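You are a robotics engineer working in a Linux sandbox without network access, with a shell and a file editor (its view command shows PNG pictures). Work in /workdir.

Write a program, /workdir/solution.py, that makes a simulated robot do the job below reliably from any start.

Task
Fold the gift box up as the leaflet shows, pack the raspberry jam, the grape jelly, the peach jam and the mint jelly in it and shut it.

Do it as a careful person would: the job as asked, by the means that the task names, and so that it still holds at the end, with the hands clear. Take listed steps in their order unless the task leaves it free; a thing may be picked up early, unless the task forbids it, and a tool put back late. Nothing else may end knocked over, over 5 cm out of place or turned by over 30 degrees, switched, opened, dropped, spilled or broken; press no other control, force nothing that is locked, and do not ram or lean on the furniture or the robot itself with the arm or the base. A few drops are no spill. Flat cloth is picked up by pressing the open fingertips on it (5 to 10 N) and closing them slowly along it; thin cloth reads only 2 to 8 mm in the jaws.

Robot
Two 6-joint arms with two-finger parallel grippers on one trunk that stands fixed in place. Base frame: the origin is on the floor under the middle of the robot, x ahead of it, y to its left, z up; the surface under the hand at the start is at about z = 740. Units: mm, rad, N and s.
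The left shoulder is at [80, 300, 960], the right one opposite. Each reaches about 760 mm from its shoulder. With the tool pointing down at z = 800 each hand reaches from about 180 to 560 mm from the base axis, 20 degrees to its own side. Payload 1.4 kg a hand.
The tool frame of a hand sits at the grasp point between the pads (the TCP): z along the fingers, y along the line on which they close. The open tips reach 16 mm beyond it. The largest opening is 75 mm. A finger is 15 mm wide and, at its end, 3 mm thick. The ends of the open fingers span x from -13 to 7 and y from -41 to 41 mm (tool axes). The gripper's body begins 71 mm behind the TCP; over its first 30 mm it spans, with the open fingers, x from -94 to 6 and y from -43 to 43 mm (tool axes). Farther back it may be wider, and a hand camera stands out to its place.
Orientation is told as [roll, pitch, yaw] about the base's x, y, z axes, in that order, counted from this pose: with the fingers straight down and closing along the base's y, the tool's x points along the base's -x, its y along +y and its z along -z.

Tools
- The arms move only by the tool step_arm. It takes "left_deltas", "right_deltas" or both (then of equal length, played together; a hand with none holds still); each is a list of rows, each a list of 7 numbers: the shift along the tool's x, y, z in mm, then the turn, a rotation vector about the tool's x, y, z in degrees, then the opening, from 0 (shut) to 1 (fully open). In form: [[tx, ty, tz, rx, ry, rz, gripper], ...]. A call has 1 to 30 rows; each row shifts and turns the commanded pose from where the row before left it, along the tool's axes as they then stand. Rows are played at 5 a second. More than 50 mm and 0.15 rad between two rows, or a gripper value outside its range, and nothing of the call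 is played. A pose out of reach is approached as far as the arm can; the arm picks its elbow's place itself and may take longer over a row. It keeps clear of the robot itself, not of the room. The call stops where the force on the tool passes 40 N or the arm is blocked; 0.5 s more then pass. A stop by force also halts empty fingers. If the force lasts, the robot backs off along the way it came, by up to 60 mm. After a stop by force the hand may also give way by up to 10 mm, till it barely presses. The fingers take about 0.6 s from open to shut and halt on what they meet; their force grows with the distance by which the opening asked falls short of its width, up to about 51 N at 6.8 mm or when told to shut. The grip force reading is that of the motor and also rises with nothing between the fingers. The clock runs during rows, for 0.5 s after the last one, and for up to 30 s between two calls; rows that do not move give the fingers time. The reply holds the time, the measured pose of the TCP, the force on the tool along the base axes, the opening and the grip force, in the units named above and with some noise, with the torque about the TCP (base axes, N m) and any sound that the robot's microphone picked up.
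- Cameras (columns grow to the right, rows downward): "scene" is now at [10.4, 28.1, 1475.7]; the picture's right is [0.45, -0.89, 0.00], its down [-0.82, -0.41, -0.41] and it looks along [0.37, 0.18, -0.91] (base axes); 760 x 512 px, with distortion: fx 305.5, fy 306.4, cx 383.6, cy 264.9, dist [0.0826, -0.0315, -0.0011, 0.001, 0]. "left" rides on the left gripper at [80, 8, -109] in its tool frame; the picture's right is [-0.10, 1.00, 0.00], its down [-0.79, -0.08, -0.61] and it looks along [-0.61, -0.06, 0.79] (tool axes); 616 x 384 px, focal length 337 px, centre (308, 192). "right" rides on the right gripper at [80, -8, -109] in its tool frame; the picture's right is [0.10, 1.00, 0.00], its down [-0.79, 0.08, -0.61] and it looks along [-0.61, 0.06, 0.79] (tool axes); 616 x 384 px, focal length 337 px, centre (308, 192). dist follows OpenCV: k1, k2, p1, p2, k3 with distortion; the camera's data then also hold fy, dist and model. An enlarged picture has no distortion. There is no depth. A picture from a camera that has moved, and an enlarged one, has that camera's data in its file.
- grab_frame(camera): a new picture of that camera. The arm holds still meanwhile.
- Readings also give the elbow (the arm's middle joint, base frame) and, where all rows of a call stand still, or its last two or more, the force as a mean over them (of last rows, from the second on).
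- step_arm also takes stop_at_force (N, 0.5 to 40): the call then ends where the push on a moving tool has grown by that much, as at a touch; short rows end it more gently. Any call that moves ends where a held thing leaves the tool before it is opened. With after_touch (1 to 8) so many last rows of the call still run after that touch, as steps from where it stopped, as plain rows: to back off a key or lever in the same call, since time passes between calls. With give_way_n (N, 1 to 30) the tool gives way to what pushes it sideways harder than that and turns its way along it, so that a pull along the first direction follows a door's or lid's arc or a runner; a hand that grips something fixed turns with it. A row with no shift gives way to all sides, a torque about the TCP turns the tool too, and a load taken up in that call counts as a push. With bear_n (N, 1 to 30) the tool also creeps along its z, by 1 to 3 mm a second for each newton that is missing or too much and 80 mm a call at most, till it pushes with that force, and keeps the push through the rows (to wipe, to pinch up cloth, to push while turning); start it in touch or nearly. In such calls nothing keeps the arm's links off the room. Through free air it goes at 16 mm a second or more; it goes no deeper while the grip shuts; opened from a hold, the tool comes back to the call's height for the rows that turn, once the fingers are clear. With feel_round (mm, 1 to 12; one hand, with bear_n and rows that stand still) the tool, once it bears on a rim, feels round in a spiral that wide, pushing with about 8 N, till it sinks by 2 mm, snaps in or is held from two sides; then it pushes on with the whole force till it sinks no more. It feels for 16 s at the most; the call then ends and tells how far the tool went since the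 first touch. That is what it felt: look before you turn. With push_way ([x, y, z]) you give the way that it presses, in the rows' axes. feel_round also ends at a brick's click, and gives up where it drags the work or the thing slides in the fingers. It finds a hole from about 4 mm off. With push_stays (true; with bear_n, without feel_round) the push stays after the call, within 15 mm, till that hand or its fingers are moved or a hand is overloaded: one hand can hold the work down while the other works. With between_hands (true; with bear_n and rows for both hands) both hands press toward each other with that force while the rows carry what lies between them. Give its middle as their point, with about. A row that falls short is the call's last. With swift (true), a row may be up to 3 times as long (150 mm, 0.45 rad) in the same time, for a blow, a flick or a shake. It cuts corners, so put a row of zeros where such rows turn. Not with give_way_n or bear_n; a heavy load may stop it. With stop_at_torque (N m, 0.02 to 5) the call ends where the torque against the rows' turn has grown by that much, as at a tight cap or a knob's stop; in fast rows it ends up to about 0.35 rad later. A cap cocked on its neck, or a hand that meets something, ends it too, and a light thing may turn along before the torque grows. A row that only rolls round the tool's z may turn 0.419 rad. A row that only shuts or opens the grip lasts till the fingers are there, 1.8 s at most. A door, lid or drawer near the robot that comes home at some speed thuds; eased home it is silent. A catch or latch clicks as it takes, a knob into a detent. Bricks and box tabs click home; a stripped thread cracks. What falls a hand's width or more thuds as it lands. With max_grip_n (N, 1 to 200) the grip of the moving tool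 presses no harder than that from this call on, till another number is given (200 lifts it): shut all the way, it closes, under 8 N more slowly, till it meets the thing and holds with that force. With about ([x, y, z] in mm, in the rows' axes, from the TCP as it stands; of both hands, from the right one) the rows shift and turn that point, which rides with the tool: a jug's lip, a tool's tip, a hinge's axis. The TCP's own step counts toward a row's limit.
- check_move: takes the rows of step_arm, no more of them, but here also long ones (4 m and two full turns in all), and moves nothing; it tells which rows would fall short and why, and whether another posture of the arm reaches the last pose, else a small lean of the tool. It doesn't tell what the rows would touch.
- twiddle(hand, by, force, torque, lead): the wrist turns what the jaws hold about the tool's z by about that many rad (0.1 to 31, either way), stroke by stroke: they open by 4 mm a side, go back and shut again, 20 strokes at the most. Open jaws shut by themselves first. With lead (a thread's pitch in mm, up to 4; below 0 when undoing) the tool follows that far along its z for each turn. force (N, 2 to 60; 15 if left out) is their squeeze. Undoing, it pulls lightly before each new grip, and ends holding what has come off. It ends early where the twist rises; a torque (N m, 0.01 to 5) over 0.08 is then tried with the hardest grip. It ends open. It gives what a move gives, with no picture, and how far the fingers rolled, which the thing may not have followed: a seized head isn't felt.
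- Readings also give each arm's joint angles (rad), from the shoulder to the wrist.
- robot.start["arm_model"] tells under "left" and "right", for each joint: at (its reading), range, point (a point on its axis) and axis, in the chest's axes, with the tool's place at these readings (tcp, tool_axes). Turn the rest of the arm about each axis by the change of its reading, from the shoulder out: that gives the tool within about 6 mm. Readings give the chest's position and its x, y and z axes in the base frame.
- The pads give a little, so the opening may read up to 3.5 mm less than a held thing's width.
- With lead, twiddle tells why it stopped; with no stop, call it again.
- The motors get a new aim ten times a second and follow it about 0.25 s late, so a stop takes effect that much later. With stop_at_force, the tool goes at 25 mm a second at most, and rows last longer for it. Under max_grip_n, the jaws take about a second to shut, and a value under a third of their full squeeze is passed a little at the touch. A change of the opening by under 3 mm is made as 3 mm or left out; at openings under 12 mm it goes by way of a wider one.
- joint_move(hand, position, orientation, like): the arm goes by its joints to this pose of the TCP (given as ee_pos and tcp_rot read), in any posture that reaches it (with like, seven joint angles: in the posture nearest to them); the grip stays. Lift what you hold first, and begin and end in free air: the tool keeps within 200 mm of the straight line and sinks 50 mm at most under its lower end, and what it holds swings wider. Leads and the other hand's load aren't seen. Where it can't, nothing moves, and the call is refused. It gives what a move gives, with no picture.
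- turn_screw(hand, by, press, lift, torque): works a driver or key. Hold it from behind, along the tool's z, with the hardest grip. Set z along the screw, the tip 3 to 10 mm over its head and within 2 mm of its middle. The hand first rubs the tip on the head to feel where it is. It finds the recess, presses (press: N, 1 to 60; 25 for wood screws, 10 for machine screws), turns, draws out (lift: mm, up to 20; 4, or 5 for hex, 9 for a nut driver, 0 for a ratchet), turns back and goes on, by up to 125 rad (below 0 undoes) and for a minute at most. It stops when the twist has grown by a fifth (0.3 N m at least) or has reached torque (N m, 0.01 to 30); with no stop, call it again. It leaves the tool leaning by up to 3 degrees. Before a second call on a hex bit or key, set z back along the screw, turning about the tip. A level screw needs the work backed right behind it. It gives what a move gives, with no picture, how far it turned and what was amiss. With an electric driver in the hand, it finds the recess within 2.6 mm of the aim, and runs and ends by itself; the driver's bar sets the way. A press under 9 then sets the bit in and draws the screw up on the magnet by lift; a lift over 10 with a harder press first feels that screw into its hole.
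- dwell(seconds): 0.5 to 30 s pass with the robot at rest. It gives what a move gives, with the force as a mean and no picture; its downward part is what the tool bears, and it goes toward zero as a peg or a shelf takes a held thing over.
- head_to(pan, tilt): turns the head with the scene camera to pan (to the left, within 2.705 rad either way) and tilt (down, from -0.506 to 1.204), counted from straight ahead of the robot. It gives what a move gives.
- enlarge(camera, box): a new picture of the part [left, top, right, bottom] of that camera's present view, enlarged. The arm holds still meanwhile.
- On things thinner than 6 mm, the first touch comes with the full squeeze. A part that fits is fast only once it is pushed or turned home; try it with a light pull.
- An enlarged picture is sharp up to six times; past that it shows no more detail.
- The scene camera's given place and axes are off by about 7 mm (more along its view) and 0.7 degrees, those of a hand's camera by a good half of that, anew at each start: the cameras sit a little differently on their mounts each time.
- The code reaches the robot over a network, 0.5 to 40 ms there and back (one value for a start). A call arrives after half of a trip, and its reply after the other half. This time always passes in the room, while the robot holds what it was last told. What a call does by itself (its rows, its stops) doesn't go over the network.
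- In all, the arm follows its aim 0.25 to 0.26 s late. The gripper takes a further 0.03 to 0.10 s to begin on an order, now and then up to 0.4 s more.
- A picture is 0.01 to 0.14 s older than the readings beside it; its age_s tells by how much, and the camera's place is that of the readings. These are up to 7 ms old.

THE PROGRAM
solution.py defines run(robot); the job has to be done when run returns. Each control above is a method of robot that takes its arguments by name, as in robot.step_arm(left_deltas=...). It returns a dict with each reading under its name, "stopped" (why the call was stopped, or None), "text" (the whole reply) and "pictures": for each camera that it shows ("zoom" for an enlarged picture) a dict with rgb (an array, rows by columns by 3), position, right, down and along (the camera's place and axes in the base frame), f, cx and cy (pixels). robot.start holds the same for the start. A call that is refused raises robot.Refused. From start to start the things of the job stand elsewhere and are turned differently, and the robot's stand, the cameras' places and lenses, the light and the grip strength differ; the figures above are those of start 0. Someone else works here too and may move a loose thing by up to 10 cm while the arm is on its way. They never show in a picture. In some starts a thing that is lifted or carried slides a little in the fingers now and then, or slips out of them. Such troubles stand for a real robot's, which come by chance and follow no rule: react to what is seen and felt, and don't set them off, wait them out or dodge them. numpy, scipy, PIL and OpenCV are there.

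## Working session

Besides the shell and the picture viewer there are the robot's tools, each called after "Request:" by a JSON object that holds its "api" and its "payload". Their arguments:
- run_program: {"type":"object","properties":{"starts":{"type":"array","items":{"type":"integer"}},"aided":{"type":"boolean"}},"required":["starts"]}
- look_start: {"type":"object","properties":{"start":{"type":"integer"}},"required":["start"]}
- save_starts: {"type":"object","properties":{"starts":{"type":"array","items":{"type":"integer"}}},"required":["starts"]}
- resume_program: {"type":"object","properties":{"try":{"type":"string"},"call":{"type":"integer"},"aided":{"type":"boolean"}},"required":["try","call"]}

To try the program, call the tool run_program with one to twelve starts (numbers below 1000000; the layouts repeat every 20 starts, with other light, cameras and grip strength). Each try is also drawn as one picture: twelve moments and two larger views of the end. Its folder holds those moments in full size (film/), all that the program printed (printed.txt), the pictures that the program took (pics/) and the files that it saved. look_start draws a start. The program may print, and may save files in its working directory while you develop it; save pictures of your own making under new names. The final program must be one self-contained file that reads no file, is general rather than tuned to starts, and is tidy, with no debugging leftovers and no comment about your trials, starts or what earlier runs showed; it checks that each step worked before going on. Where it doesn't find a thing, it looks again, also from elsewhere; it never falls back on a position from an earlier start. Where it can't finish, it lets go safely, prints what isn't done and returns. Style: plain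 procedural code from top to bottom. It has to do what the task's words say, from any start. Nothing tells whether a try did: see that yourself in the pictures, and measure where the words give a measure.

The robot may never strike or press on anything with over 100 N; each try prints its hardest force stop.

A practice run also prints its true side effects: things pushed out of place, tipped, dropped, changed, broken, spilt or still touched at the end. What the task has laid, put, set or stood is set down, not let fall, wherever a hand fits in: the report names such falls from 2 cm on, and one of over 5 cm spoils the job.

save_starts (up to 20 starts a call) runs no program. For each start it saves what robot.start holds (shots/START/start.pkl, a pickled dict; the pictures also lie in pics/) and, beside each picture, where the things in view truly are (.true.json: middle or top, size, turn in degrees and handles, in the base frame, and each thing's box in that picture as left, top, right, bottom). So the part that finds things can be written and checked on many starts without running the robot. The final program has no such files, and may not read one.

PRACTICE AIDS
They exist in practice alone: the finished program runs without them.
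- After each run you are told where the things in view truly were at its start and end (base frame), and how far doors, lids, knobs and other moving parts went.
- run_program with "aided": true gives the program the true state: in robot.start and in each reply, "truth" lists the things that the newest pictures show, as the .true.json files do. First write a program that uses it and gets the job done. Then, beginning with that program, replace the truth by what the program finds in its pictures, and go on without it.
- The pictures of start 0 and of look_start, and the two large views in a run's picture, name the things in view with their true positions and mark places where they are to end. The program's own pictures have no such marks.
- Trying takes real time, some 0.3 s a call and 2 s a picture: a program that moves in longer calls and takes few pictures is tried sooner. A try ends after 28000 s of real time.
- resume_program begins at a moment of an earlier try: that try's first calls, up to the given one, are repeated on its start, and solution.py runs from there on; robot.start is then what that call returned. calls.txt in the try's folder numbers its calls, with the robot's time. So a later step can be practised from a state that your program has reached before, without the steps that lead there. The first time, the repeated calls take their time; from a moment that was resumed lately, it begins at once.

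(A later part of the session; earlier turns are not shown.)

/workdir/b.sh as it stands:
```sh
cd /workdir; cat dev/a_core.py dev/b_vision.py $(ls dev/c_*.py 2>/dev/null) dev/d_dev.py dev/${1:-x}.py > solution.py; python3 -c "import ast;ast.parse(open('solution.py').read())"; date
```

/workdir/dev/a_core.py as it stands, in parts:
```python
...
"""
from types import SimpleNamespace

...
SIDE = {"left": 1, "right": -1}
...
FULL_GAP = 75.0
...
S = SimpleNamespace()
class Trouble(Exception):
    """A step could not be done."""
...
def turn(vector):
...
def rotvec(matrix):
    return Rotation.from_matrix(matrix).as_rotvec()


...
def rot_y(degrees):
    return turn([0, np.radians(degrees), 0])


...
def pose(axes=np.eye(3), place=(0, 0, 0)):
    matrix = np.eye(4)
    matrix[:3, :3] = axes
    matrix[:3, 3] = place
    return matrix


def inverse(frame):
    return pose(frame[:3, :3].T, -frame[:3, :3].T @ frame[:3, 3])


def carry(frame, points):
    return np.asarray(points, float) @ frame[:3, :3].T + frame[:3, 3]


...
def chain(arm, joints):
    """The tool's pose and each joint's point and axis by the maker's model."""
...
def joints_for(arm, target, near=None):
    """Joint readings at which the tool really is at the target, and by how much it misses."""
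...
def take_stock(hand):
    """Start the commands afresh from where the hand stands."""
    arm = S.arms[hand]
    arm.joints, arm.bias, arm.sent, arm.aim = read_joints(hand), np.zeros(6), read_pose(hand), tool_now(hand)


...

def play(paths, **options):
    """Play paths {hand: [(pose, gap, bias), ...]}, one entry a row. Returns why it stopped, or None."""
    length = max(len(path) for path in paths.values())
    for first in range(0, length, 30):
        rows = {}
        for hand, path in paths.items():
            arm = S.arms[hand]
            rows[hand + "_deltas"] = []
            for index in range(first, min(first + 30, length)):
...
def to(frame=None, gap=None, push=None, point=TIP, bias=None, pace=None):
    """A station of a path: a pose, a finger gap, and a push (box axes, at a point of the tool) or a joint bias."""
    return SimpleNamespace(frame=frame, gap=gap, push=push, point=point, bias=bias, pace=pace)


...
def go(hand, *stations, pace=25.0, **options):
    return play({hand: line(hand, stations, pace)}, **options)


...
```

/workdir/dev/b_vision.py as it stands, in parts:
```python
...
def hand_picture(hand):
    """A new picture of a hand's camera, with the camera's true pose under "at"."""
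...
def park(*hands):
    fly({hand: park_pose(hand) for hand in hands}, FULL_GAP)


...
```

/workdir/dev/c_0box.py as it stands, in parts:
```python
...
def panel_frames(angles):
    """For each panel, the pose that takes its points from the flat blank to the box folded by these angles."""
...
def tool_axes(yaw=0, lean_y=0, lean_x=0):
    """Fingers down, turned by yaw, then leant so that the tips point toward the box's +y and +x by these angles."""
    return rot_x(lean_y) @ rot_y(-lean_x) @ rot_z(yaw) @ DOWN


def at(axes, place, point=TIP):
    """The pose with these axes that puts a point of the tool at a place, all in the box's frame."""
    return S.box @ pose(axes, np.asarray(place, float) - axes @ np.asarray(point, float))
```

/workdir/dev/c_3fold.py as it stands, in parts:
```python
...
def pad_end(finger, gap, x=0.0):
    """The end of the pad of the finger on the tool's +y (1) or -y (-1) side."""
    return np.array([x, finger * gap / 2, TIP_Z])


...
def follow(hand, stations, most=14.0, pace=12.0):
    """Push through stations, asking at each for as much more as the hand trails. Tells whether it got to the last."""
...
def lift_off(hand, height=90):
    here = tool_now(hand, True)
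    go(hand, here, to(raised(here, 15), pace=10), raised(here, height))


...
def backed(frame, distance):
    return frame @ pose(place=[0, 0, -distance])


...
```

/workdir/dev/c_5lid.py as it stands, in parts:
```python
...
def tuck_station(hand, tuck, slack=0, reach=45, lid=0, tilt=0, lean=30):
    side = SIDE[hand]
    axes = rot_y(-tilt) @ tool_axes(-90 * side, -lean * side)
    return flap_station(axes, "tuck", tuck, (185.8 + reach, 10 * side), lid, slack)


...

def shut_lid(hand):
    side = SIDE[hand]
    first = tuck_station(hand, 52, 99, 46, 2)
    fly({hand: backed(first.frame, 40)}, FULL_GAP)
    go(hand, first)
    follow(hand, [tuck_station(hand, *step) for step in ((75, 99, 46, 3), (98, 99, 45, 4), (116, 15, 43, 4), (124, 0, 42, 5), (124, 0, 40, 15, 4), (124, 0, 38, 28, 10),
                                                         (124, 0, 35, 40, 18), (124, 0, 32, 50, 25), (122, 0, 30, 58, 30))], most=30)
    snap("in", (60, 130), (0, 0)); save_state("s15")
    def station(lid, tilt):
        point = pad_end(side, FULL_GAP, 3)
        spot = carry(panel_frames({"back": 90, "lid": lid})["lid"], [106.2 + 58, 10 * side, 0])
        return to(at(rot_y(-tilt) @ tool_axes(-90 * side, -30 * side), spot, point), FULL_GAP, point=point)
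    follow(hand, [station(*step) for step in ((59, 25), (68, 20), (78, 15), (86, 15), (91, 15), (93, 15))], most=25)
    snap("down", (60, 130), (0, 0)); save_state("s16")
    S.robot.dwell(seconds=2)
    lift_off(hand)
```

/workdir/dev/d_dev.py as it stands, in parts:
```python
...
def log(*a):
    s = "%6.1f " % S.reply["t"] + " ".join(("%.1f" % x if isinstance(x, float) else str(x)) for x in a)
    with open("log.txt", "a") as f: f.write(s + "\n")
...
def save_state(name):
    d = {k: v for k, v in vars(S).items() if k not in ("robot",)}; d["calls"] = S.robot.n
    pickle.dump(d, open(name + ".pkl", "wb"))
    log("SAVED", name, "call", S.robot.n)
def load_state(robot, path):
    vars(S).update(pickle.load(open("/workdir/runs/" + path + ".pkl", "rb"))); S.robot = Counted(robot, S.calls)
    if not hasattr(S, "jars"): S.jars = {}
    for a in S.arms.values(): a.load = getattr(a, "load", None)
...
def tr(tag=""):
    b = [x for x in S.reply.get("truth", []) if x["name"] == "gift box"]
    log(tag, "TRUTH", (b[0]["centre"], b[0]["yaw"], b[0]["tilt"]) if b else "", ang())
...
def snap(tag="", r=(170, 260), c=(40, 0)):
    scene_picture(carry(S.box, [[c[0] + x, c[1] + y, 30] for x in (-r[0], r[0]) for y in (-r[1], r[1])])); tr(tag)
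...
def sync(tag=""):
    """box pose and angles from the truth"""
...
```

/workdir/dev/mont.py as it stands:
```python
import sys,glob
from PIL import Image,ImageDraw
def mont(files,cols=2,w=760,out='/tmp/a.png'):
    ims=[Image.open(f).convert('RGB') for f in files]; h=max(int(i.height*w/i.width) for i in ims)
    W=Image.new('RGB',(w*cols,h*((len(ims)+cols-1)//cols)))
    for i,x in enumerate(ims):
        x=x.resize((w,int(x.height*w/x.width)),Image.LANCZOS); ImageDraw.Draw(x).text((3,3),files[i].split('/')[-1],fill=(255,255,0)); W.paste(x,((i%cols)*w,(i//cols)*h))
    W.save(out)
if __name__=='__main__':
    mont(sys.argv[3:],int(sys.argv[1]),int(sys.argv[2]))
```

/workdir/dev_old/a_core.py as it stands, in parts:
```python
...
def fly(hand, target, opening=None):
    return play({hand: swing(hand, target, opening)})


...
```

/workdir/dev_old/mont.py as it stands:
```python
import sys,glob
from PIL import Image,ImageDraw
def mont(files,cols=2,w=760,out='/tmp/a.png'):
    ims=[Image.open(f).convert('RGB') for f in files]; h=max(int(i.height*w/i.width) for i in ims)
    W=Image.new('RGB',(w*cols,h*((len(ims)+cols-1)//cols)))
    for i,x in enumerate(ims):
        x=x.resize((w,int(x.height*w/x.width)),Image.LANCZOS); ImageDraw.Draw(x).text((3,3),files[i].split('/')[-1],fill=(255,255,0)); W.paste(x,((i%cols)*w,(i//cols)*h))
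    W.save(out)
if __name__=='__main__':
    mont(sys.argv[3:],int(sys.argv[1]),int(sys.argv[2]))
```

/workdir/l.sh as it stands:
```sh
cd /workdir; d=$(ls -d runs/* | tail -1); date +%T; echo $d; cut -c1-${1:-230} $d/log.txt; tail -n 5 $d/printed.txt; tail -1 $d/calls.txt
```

View /tmp/a.png

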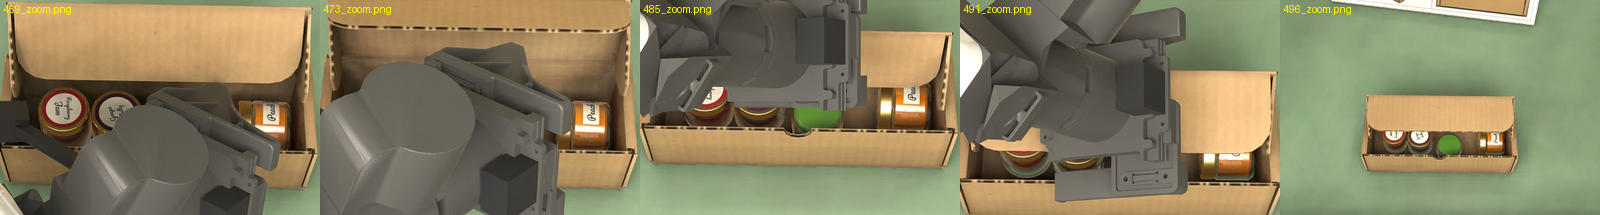

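```bash
cd /workdir; python3 - <<'E'
s=open('dev/a_core.py').read()
a=s.index('def play('); b=s.index('def to(')
s=s[:a]+'''def row_toward(hand, frame, gap, bias):
    """The next row of a hand's command."""
    arm = S.arms[hand]
    arm.aim, arm.gap, arm.bias = frame, gap, bias
    arm.joints, miss = joints_for(arm, frame)
    asked = np.clip(arm.joints + bias, arm.limits[:, 0] + 0.01, arm.limits[:, 1] - 0.01)
    if miss > 3: log("MISS", hand, miss, arm.joints)
    if miss > 40:
        raise Trouble("the " + hand + " arm can't reach there")
    step = inverse(arm.sent) @ chain(arm, asked)[0]
    shift, spin = step[:3, 3], rotvec(step[:3, :3])
    share = min(1, 49.5 / (np.linalg.norm(shift) + 1e-9), 0.149 / (np.linalg.norm(spin) + 1e-9))
    arm.sent = arm.sent @ pose(turn(share * spin), share * shift)
    return [round(float(value), 4) for value in (*(share * shift), *np.degrees(share * spin), np.clip(gap / FULL_GAP, 0, 1))]


def play(paths, **options):
    """Play paths {hand: [(pose, gap, bias), ...]}, one entry a row. Returns why it stopped, or None.

    Card that slips from between the fingers stops a call too; then the rest is played.
    """
    length, first, slips = max(len(path) for path in paths.values()), 0, 0
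    while first < length:
        before = {hand: dict(vars(S.arms[hand])) for hand in paths}
        try:
            rows = {hand + "_deltas": [row_toward(hand, *path[min(index, len(path) - 1)])
                                       for index in range(first, min(first + 30, length))] for hand, path in paths.items()}
            S.reply = S.robot.step_arm(**rows, **options)
        except (Trouble, S.robot.Refused) as reason:
            for hand in paths:
                vars(S.arms[hand]).update(before[hand])
            raise Trouble(str(reason))
        S.heard += S.reply["text"]
        stopped = S.reply["stopped"]
        if stopped:
            for hand in paths:
                take_stock(hand)
            slips += 1
            if "left the tool" not in stopped or slips > 3 or any(S.arms[hand].load for hand in paths):
                return stopped
            log("slip", stopped[:20])
            first += int(re.search(r"row (\\d+)", stopped).group(1)) - 1
        else:
            first += 30
    return None


'''+s[b:]
s=s.replace("from types import","import re\nfrom types import")
open('dev/a_core.py','w').write(s)
s=open('dev/c_5lid.py').read()
a=s.index('def shut_lid')
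s=s[:a]+'''def lid_station(hand, lid, tilt, gap, reach=58):
    """The back fingertip on the lid."""
    side = SIDE[hand]
    point = pad_end(side, gap, 3)
    spot = carry(panel_frames({"back": 90, "lid": lid})["lid"], [106.2 + reach, 10 * side, 0])
    return to(at(rot_y(-tilt) @ tool_axes(-90 * side, -30 * side), spot, point), gap, point=point)


def shut_lid(hand):
    first = tuck_station(hand, 50, 99, 46, 2)
    fly({hand: backed(first.frame, 40)}, FULL_GAP)
    go(hand, first)
    follow(hand, [tuck_station(hand, *step) for step in ((75, 99, 46, 3), (98, 99, 44, 4), (114, 12, 41, 4), (120, 0, 38, 6))], most=30)
    follow(hand, [tuck_station(hand, 120, 0, 38 - lid / 6, lid, 0.55 * lid) for lid in (12, 16, 22, 30, 38, 45, 51, 57, 60)], most=30)
    snap("in", (60, 130), (0, 0)); save_state("s15")
    follow(hand, [lid_station(hand, *step) for step in ((62, 28, 40), (66, 22, 75), (74, 16, 75), (82, 12, 75), (88, 12, 75), (91, 12, 75), (93, 12, 75))], most=22)
    snap("down", (60, 130), (0, 0)); save_state("s16")
    S.robot.dwell(seconds=2)
    lift_off(hand)
'''
open('dev/c_5lid.py','w').write(s)
E
cat > dev/x.py <<'E'
def run(robot):
    load_state(robot, "042_start2/s14")
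    shut_lid("left"); hand_picture("left"); tr("hand"); park("left"); sync("shut"); snap("", (60, 130), (0, 0)); S.robot.dwell(seconds=10);  snap("", (30, 30), (-40, 0))
E
sh b.sh
```

```text
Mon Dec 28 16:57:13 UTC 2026
```

Request:
{"api": "resume_program", "payload": {"try": "042_start2", "call": 415, "aided": true}}

```text
start 2: the program ran to its end; ended at 615 s after 33 calls; force stops 0; side effects: none; picture: runs/043_start2/film.png
truly, at the start (base frame, mm): gift box middle [384.0, -2.0, 741.0], turned -88.0 degrees; raspberry jam middle [479.0, 220.0, 761.0], turned -178.0 degrees; gift box inside top [388.0, -2.0, 743.0], turned -88.0 degrees; grape jelly middle [597.0, 288.0, 761.0], turned 22.0 degrees; peach jam middle [460.0, -335.0, 761.0], turned -1.0 degrees; mint jelly middle [593.0, -352.0, 761.0], turned -43.0 degrees; gift box left outer wall middle [379.0, 154.0, 741.0], turned to -0.0 degrees (shut 90.0, open 0.0); gift box left wall top middle [378.0, 190.0, 741.0], turned to -0.0 degrees (shut 90.0, open 0.0); gift box left front ear middle [308.0, 133.0, 741.0], turned to -0.0 degrees (shut 90.0, open 0.0); gift box left inner wall middle [377.0, 224.0, 741.0], turned to -0.0 degrees (shut 90.0, open 0.0); gift box left back ear middle [452.0, 138.0, 741.0], turned to 0.0 degrees (shut 90.0, open 0.0); gift box right front ear middle [316.0, -142.0, 741.0], turned to -0.0 degrees (shut 90.0, open 0.0); gift box left lid wing middle [525.0, 137.0, 741.0], turned to 0.0 degrees (shut 90.0, open 0.0); gift box front wall middle [310.0, -4.0, 741.0], turned to -0.0 degrees (shut 90.0, open 0.0); gift box right outer wall middle [388.0, -158.0, 741.0], turned to -0.0 degrees (shut 90.0, open 0.0); gift box right wall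 top middle [389.0, -194.0, 741.0], turned to -0.0 degrees (shut 90.0, open 0.0)
truly, at the end (base frame, mm): gift box middle [388.0, -8.0, 741.0], turned -86.0 degrees; raspberry jam middle [389.0, 69.0, 764.0], turned -172.0 degrees; gift box inside top [392.0, -8.0, 743.0], turned -86.0 degrees; grape jelly middle [390.0, 25.0, 764.0], turned 24.0 degrees; peach jam middle [400.0, -96.0, 764.0], turned 2.0 degrees; mint jelly middle [379.0, -25.0, 764.0], turned 87.0 degrees; gift box right wall top middle [396.0, -128.0, 807.0], turned to 83.3 degrees (shut 90.0, open 0.0); gift box right lid wing middle [399.0, -119.0, 831.0], turned to 92.0 degrees (shut 90.0, open 0.0); gift box left wall top middle [380.0, 112.0, 807.0], turned to 82.3 degrees (shut 90.0, open 0.0); gift box left lid wing middle [384.0, 102.0, 831.0], turned to 94.4 degrees (shut 90.0, open 0.0); gift box right outer wall middle [396.0, -131.0, 774.0], turned to 89.6 degrees (shut 90.0, open 0.0); gift box left outer wall middle [380.0, 115.0, 774.0], turned to 89.6 degrees (shut 90.0, open 0.0); gift box right inner wall middle [396.0, -124.0, 776.0], turned to 96.1 degrees (shut 90.0, open 0.0); gift box left inner wall middle [380.0, 108.0, 776.0], turned to 97.0 degrees (shut 90.0, open 0.0)
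truly, parts that move: gift box left outer wall turns from 90 (shut) to 0 (open) degrees: -0 at the start, -0 to 89.6 on the way, 89.6 at the end; gift box left wall top turns from 90 (shut) to 0 (open) degrees: -0 at the start, -0 to 82.3 on the way, 82.3 at the end; gift box left front ear turns from 90 (shut) to 0 (open) degrees: -0 at the start, -0 to 89.3 on the way, 89.3 at the end; gift box left inner wall turns from 90 (shut) to 0 (open) degrees: -0 at the start, -0 to 97 on the way, 97 at the end; gift box left back ear turns from 90 (shut) to 0 (open) degrees: 0 at the start, 0 to 0 on the way, 0 at the end; gift box right front ear turns from 90 (shut) to 0 (open) degrees: -0 at the start, -0 to 89.3 on the way, 89.3 at the end; gift box left lid wing turns from 90 (shut) to 0 (open) degrees: 0 at the start, 0 to 94.5 on the way, 94.4 at the end; gift box front wall turns from 90 (shut) to 0 (open) degrees: -0 at the start, -0 to 89.7 on the way, 89.4 at the end
```

```bash
cd /workdir; sh l.sh 170 | grep -v -e "jar " -e "set ";  python3 dev/mont.py 5 320 $(ls runs/043_start2/pics/*zoom.png | tail -n 5)
```

```text
16:59:54
runs/043_start2
 577.0  f l -6,9,157 e -1,1,0 F 2,-1,2 g75 back=90 front=90 LI=97 LO=90 LT=82 LW=94 lid=2 RT=83 RW=92 tuck=80  
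 578.0  f l -10,10,139 e 2,0,-1 F 0,0,2 g75 lid=4 tuck=98  
 578.7  f l -3,10,129 e 2,0,-1 F 0,1,3 g52 tuck=115  
 580.0  f l 5,8,124 e -3,2,0 F 2,-1,4 g37 tuck=125  
 581.3  f l 1,9,121 e -4,1,0 F 0,0,2 g32 lid=6 tuck=130  
 582.0  f l 0,8,120 e -6,2,-2 F 4,0,1 g32 lid=8  
 582.7  f l -5,8,118 e -6,2,-4 F 2,0,3 g32 lid=12  
 583.4  f l -7,6,114 e -9,4,-7 F 4,-1,3 g32 lid=17  
 584.6 slip stopped in row 1 (le
 585.8  f l -15,6,106 e -5,4,-6 F 1,3,8 g31 lid=27 tuck=128  stopped in row 1 (left hand): the held thing left the tool; the commanded pose is now the measured one
 586.5  f l -23,6,96 e -1,4,-3 F 1,1,7 g31 lid=40 tuck=124  
 587.5  f l -29,7,88 e 3,3,-1 F -1,1,4 g31 lid=48 tuck=122  
 589.2 slip stopped in row 1 (le
 589.9  f l -25,6,85 e -3,4,-4 F 1,-2,4 g29 lid=53 tuck=125  stopped in row 1 (left hand): the held thing left the tool; the commanded pose is now the measured one
 590.6  f l -25,6,83 e -4,4,-5 F 0,0,7 g29 lid=55  
 590.6 in TRUTH ([402.0, -10.0, 741.0], -90.0, 0) 
 590.6 SAVED s15 call 433
 591.9  f l -1,7,99 e -8,3,-5 F 2,-3,4 g40 tuck=111  
 592.8  f l -4,10,97 e -7,0,-6 F 4,-1,4 g75   
 593.5  f l -1,9,94 e -13,1,-11 F 1,3,12 g75   
 594.3  f l 5,5,91 e -20,5,-15 F 2,4,16 g75   
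 595.0  f l 5,3,87 e -22,7,-17 F 4,5,20 g75   
 595.9  f l 5,4,84 e -22,6,-17 F 5,8,22 g75   
 595.9 down TRUTH ([396.0, -8.0, 741.0], -89.0, 0) LFE=89
 595.9 SAVED s16 call 440
 600.8 hand TRUTH ([388.0, -8.0, 741.0], -86.0, 0) lid=26 tuck=69
 604.0 shut TRUTH ([388.0, -8.0, 741.0], -86.0, 0) RI=96 RO=90
 604.0  TRUTH ([388.0, -8.0, 741.0], -86.0, 0) RFE=89
 604.0  TRUTH ([388.0, -8.0, 741.0], -86.0, 0) 
448 614.5 s enlarge
```

View /tmp/a.png

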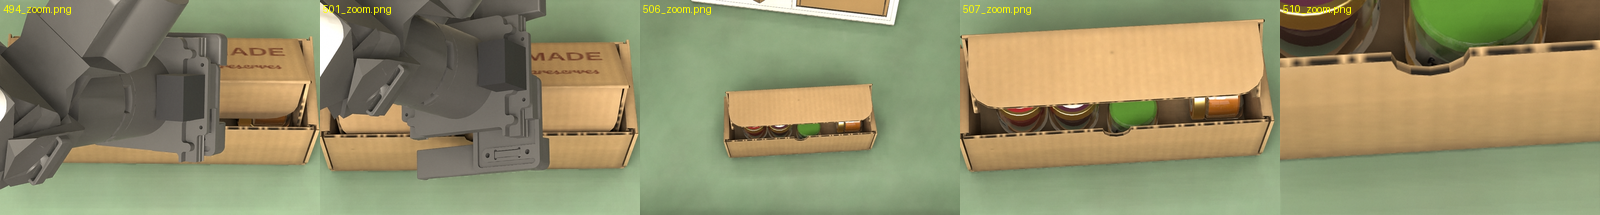

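```bash
cd /workdir; ls; wc -l dev/*.py x.py; cat b.sh l.sh; cat dev/a_core.py
```

```text
b.sh
dev
dev_old
l.sh
pics
runs
shots
solution.py
start0
  328 dev/a_core.py
  270 dev/b_vision.py
   65 dev/c_0box.py
   96 dev/c_1way.py
   52 dev/c_2jars.py
  250 dev/c_3fold.py
   97 dev/c_5lid.py
   63 dev/calfit.py
   35 dev/calmodel.py
   66 dev/d_dev.py
   18 dev/geo.py
   61 dev/lib0.py
   10 dev/mont.py
   70 dev/off.py
   15 dev/rect.py
   25 dev/rect2.py
    3 dev/x.py
   34 dev/x_cal.py
   34 dev/x_front.py
   28 dev/x_hand.py
 1620 total
cd /workdir; cat dev/a_core.py dev/b_vision.py $(ls dev/c_*.py 2>/dev/null) dev/d_dev.py dev/${1:-x}.py > solution.py; python3 -c "import ast;ast.parse(open('solution.py').read())"; date
cd /workdir; d=$(ls -d runs/* | tail -1); date +%T; echo $d; cut -c1-${1:-230} $d/log.txt; tail -n 5 $d/printed.txt; tail -1 $d/calls.txt
"""Fold a roll-end gift box, pack four jars in it and shut it.

Frames: "room" is the base frame as the cameras see it; "box" has its origin on the table under the
middle of the box's floor, x toward the lid, y to the left and z up. Lengths are mm, angles degrees
unless they are joint angles or rotation vectors.
"""
import re
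from types import SimpleNamespace

import cv2
import numpy as np
from scipy.ndimage import map_coordinates
from scipy.optimize import least_squares
from scipy.spatial import cKDTree
from scipy.spatial.transform import Rotation

HANDS = ("left", "right")
SIDE = {"left": 1, "right": -1}
JOINTS = [0, 1, 3, 4, 5, 6]
TABLE = 740.0
DOWN = np.diag([-1.0, 1.0, -1.0])
FULL_GAP = 75.0
TIP_Z = 16.0
TIP = (0.0, 0.0, TIP_Z)

S = SimpleNamespace()


class Trouble(Exception):
    """A step could not be done."""


# ---------------------------------------------------------------- geometry

def turn(vector):
    vector = np.asarray(vector, float)
    angle = np.linalg.norm(vector)
    if angle < 1e-12:
        return np.eye(3)
    x, y, z = vector / angle
    cross = np.array([[0, -z, y], [z, 0, -x], [-y, x, 0]])
    return np.eye(3) + np.sin(angle) * cross + (1 - np.cos(angle)) * (cross @ cross)


def rotvec(matrix):
    return Rotation.from_matrix(matrix).as_rotvec()


def rot_x(degrees):
    return turn([np.radians(degrees), 0, 0])


def rot_y(degrees):
    return turn([0, np.radians(degrees), 0])


def rot_z(degrees):
    return turn([0, 0, np.radians(degrees)])


def pose(axes=np.eye(3), place=(0, 0, 0)):
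    matrix = np.eye(4)
    matrix[:3, :3] = axes
    matrix[:3, 3] = place
    return matrix


def inverse(frame):
    return pose(frame[:3, :3].T, -frame[:3, :3].T @ frame[:3, 3])


def carry(frame, points):
    return np.asarray(points, float) @ frame[:3, :3].T + frame[:3, 3]


def unit(vector):
    vector = np.asarray(vector, float)
    return vector / np.linalg.norm(vector, axis=-1, keepdims=True)


def nearest_rotation(matrix):
    u, _, v = np.linalg.svd(matrix)
    return u @ v


def flat_pose(x, y, yaw):
    return pose(rot_z(yaw), [x, y, TABLE])


def yaw_of(frame):
    return np.degrees(np.arctan2(frame[1, 0], frame[0, 0]))


def between(first, second, share):
    axes = first[:3, :3] @ turn(share * rotvec(first[:3, :3].T @ second[:3, :3]))
    return pose(axes, first[:3, 3] + share * (second[:3, 3] - first[:3, 3]))


def apart(first, second):
    """Distance (mm) and turn (degrees) between two poses."""
    return (np.linalg.norm(second[:3, 3] - first[:3, 3]),
            np.degrees(np.linalg.norm(rotvec(first[:3, :3].T @ second[:3, :3]))))


# ---------------------------------------------------------------- arm model

# What an arm's calibration holds: joint offsets, sag per N m, shift and lean of its foot, and the
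# turn and shift of its camera on the mount. First the usual value, then the usual spread.
OFFSET, SAG, FOOT, LEAN, EYE_TURN, EYE_SHIFT = (slice(0, 6), slice(6, 12), slice(12, 15), slice(15, 18),
                                                slice(18, 21), slice(21, 24))
USUAL = np.r_[np.zeros(6), 0, 0.04, 0.12, 0.45, 0.45, 0.3, np.zeros(12)]
SPREAD = np.r_[[3.0] * 6, 0.01, 0.05, 0.1, 0.15, 0.15, 0.15, [12.0] * 3, 0.4, 0.6, 0.4, [0.4] * 3, [4.0] * 3]
STIFFNESS = np.array([250.0, 300.0, 300.0, 14.0, 14.0, 10.0])


def load_arm(start, hand):
    model = start["arm_model"][hand]
    chest = np.round(start["chest position"])
    return SimpleNamespace(
        zero=np.array(model["at"])[JOINTS], limits=np.array(model["range"])[JOINTS],
        points=np.array(model["point"])[JOINTS] + chest, axes=unit(np.array(model["axis"])[JOINTS]),
        tool=pose(nearest_rotation(np.array(model["tool_axes"]).T), np.array(model["tcp"]) + chest),
        fit=USUAL.copy(), eye=None, views=[], tips=None, aim=None, sent=None, joints=None, bias=None, gap=FULL_GAP,
        load=None)


def chain(arm, joints):
    """The tool's pose and each joint's point and axis by the maker's model."""
    axes, place, points, directions = np.eye(3), np.zeros(3), [], []
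    for point, axis, angle in zip(arm.points, arm.axes, joints - arm.zero):
        points.append(axes @ point + place)
        directions.append(axes @ axis)
        step = turn(axis * angle)
        place = place + axes @ (point - step @ point)
        axes = axes @ step
    return pose(axes, place) @ arm.tool, np.array(points), np.array(directions)


def weight_torques(arm, joints):
    tool, points, axes = chain(arm, joints)
    middles = np.array([points[0], (points[1] + points[2]) / 2, (points[2] + points[3]) / 2, points[4], points[5],
                        carry(tool, [-35, 0, -90])])
    weights = np.array([0, 1.3, 1.0, 0.45, 0.4, 0.7]) * 9.81e-3
    arms = (weights[None, :, None] * (middles[None] - points[:, None]) * np.triu(np.ones((6, 6)))[..., None]).sum(1)
    return axes[:, 1] * arms[:, 0] - axes[:, 0] * arms[:, 1]


def foot_pose(arm, fit):
    return pose(turn(np.radians(fit[LEAN])), arm.points[0] + fit[FOOT]) @ pose(place=-arm.points[0])


def joint_error(fit, torques):
    return np.radians(fit[OFFSET] + fit[SAG] * torques)


def true_pose(arm, joints, fit=None, torques=None):
    """Where the tool really is at these joint readings."""
    fit = arm.fit if fit is None else fit
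    torques = weight_torques(arm, joints) if torques is None else torques
    return foot_pose(arm, fit) @ chain(arm, joints + joint_error(fit, torques))[0]


def solve(arm, target, joints, limits):
    """Joint angles that put the maker's model at the target, and what is left of the way there."""
    scale = np.array([1, 1, 1, 150, 150, 150.0])
    joints = joints.copy()
    for _ in range(40):
        tool, points, axes = chain(arm, joints)
        miss = np.r_[target[:3, 3] - tool[:3, 3], rotvec(target[:3, :3] @ tool[:3, :3].T)] * scale
        if np.linalg.norm(miss) < 0.03:
            break
        jacobian = np.vstack([np.cross(axes, tool[:3, 3] - points).T, axes.T]) * scale[:, None]
        step = np.linalg.solve(jacobian.T @ jacobian + 4 * np.eye(6), jacobian.T @ miss)
        joints = np.clip(joints + step * min(1, 0.4 / np.abs(step).max()), limits[:, 0], limits[:, 1])
    return joints, np.linalg.norm(miss)


def joints_for(arm, target, near=None):
    """Joint readings at which the tool really is at the target, and by how much it misses."""
    near = arm.joints if near is None else near
    error = joint_error(arm.fit, weight_torques(arm, near))
    limits = arm.limits + error[:, None] + [0.02, -0.02]
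    limits[2, 0] = 0.35
    joints, miss = solve(arm, inverse(foot_pose(arm, arm.fit)) @ target, near + error, limits)
    return joints - joint_error(arm.fit, weight_torques(arm, joints - error)), miss


def read_pose(hand):
    axes = Rotation.from_euler("xyz", S.reply[hand + "_tcp_rot"]).as_matrix() @ DOWN
    return pose(axes, S.reply[hand + "_ee_pos"])


def read_joints(hand):
    arm = S.arms[hand]
    return solve(arm, read_pose(hand), np.array(S.reply[hand + "_joint angles"])[JOINTS], arm.limits + [-1, 1])[0]


def load_torques(arm, joints, force, torque=(0, 0, 0), point=(0, 0, 0)):
    """Joint torques (N m) from a force at a point of the tool and a torque, both along the room's axes."""
    tool, points, axes = chain(arm, joints)
    return np.cross(axes, carry(tool, point) - points) @ force / 1000 + axes @ torque


def tool_now(hand, loaded=False):
    arm, joints = S.arms[hand], read_joints(hand)
    torques = weight_torques(arm, joints)
    if loaded:
        torques = torques + load_torques(arm, joints, S.reply[hand + "_force"], S.reply[hand + "_wrist_torque"])
    return true_pose(arm, joints, torques=torques)


def strain(hand, target, force, point=TIP):
    """How far to overshoot each joint so that the tool, held at the target by what it touches, pushes with that force."""
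    arm = S.arms[hand]
    torques = load_torques(arm, joints_for(arm, target)[0], S.box[:3, :3] @ force, point=point)
    return torques * (1 / STIFFNESS + np.radians(arm.fit[SAG]))


def trail(hand):
    """How far each joint stays behind what it was told."""
    arm = S.arms[hand]
    return arm.joints + arm.bias - read_joints(hand)


def gap_now(hand):
    return S.reply[hand + "_finger_gap"]


def felt(hand):
    """The force on the tool along the box's axes."""
    return S.box[:3, :3].T @ S.reply[hand + "_force"]


def where(hand, point=TIP):
    """Where a point of the tool is, in the box's frame."""
    return carry(inverse(S.box) @ tool_now(hand, True), point)


def take_stock(hand):
    """Start the commands afresh from where the hand stands."""
    arm = S.arms[hand]
    arm.joints, arm.bias, arm.sent, arm.aim = read_joints(hand), np.zeros(6), read_pose(hand), tool_now(hand)


# ---------------------------------------------------------------- motion

def row_toward(hand, frame, gap, bias):
    """The next row of a hand's command."""
    arm = S.arms[hand]
    arm.aim, arm.gap, arm.bias = frame, gap, bias
    arm.joints, miss = joints_for(arm, frame)
    asked = np.clip(arm.joints + bias, arm.limits[:, 0] + 0.01, arm.limits[:, 1] - 0.01)
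    if miss > 3: log("MISS", hand, miss, arm.joints)
    if miss > 40:
        raise Trouble("the " + hand + " arm can't reach there")
    step = inverse(arm.sent) @ chain(arm, asked)[0]
    shift, spin = step[:3, 3], rotvec(step[:3, :3])
    share = min(1, 49.5 / (np.linalg.norm(shift) + 1e-9), 0.149 / (np.linalg.norm(spin) + 1e-9))
    arm.sent = arm.sent @ pose(turn(share * spin), share * shift)
    return [round(float(value), 4) for value in (*(share * shift), *np.degrees(share * spin), np.clip(gap / FULL_GAP, 0, 1))]


def play(paths, **options):
    """Play paths {hand: [(pose, gap, bias), ...]}, one entry a row. Returns why it stopped, or None.

    Card that slips from between the fingers stops a call too; then the rest is played.
    """
    length, first, slips = max(len(path) for path in paths.values()), 0, 0
    while first < length:
        before = {hand: dict(vars(S.arms[hand])) for hand in paths}
        try:
            rows = {hand + "_deltas": [row_toward(hand, *path[min(index, len(path) - 1)])
                                       for index in range(first, min(first + 30, length))] for hand, path in paths.items()}
            S.reply = S.robot.step_arm(**rows, **options)
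        except (Trouble, S.robot.Refused) as reason:
            for hand in paths:
                vars(S.arms[hand]).update(before[hand])
            raise Trouble(str(reason))
        S.heard += S.reply["text"]
        stopped = S.reply["stopped"]
        if stopped:
            for hand in paths:
                take_stock(hand)
            slips += 1
            if "left the tool" not in stopped or slips > 3 or any(S.arms[hand].load for hand in paths):
                return stopped
            log("slip", stopped[:20])
            first += int(re.search(r"row (\d+)", stopped).group(1)) - 1
        else:
            first += 30
    return None


def to(frame=None, gap=None, push=None, point=TIP, bias=None, pace=None):
    """A station of a path: a pose, a finger gap, and a push (box axes, at a point of the tool) or a joint bias."""
    return SimpleNamespace(frame=frame, gap=gap, push=push, point=point, bias=bias, pace=pace)


def line(hand, stations, pace=25.0, spin=7.0):
    """Rows along straight lines through stations or bare poses."""
    arm = S.arms[hand]
    here, gap, bias, rows = arm.aim, arm.gap, arm.bias, []
    for station in stations:
        station = to(station) if isinstance(station, np.ndarray) else station
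        there = here if station.frame is None else station.frame
        new_gap = gap if station.gap is None else station.gap
        new_bias = np.zeros(6) if station.bias is None else station.bias
        if station.push is not None:
            new_bias = new_bias + strain(hand, there, station.push, station.point)
        distance, angle = apart(here, there)
        count = int(np.ceil(max(distance / (station.pace or pace), angle / spin, abs(new_gap - gap) / 25,
                                np.abs(new_bias - bias).max() / 0.05, 1)))
        for share in np.arange(1, count + 1) / count:
            rows.append((between(here, there, share), gap + share * (new_gap - gap), bias + share * (new_bias - bias)))
        here, gap, bias = there, new_gap, new_bias
    return rows


def go(hand, *stations, pace=25.0, **options):
    return play({hand: line(hand, stations, pace)}, **options)


def begin(robot):
    S.robot, S.reply, S.heard = robot, robot.start, ""
    S.box, S.angles, S.jars = None, {}, {}
    S.arms = {hand: load_arm(robot.start, hand) for hand in HANDS}
    for hand in HANDS:
        take_stock(hand)wc: x.py: No such file or directory
```

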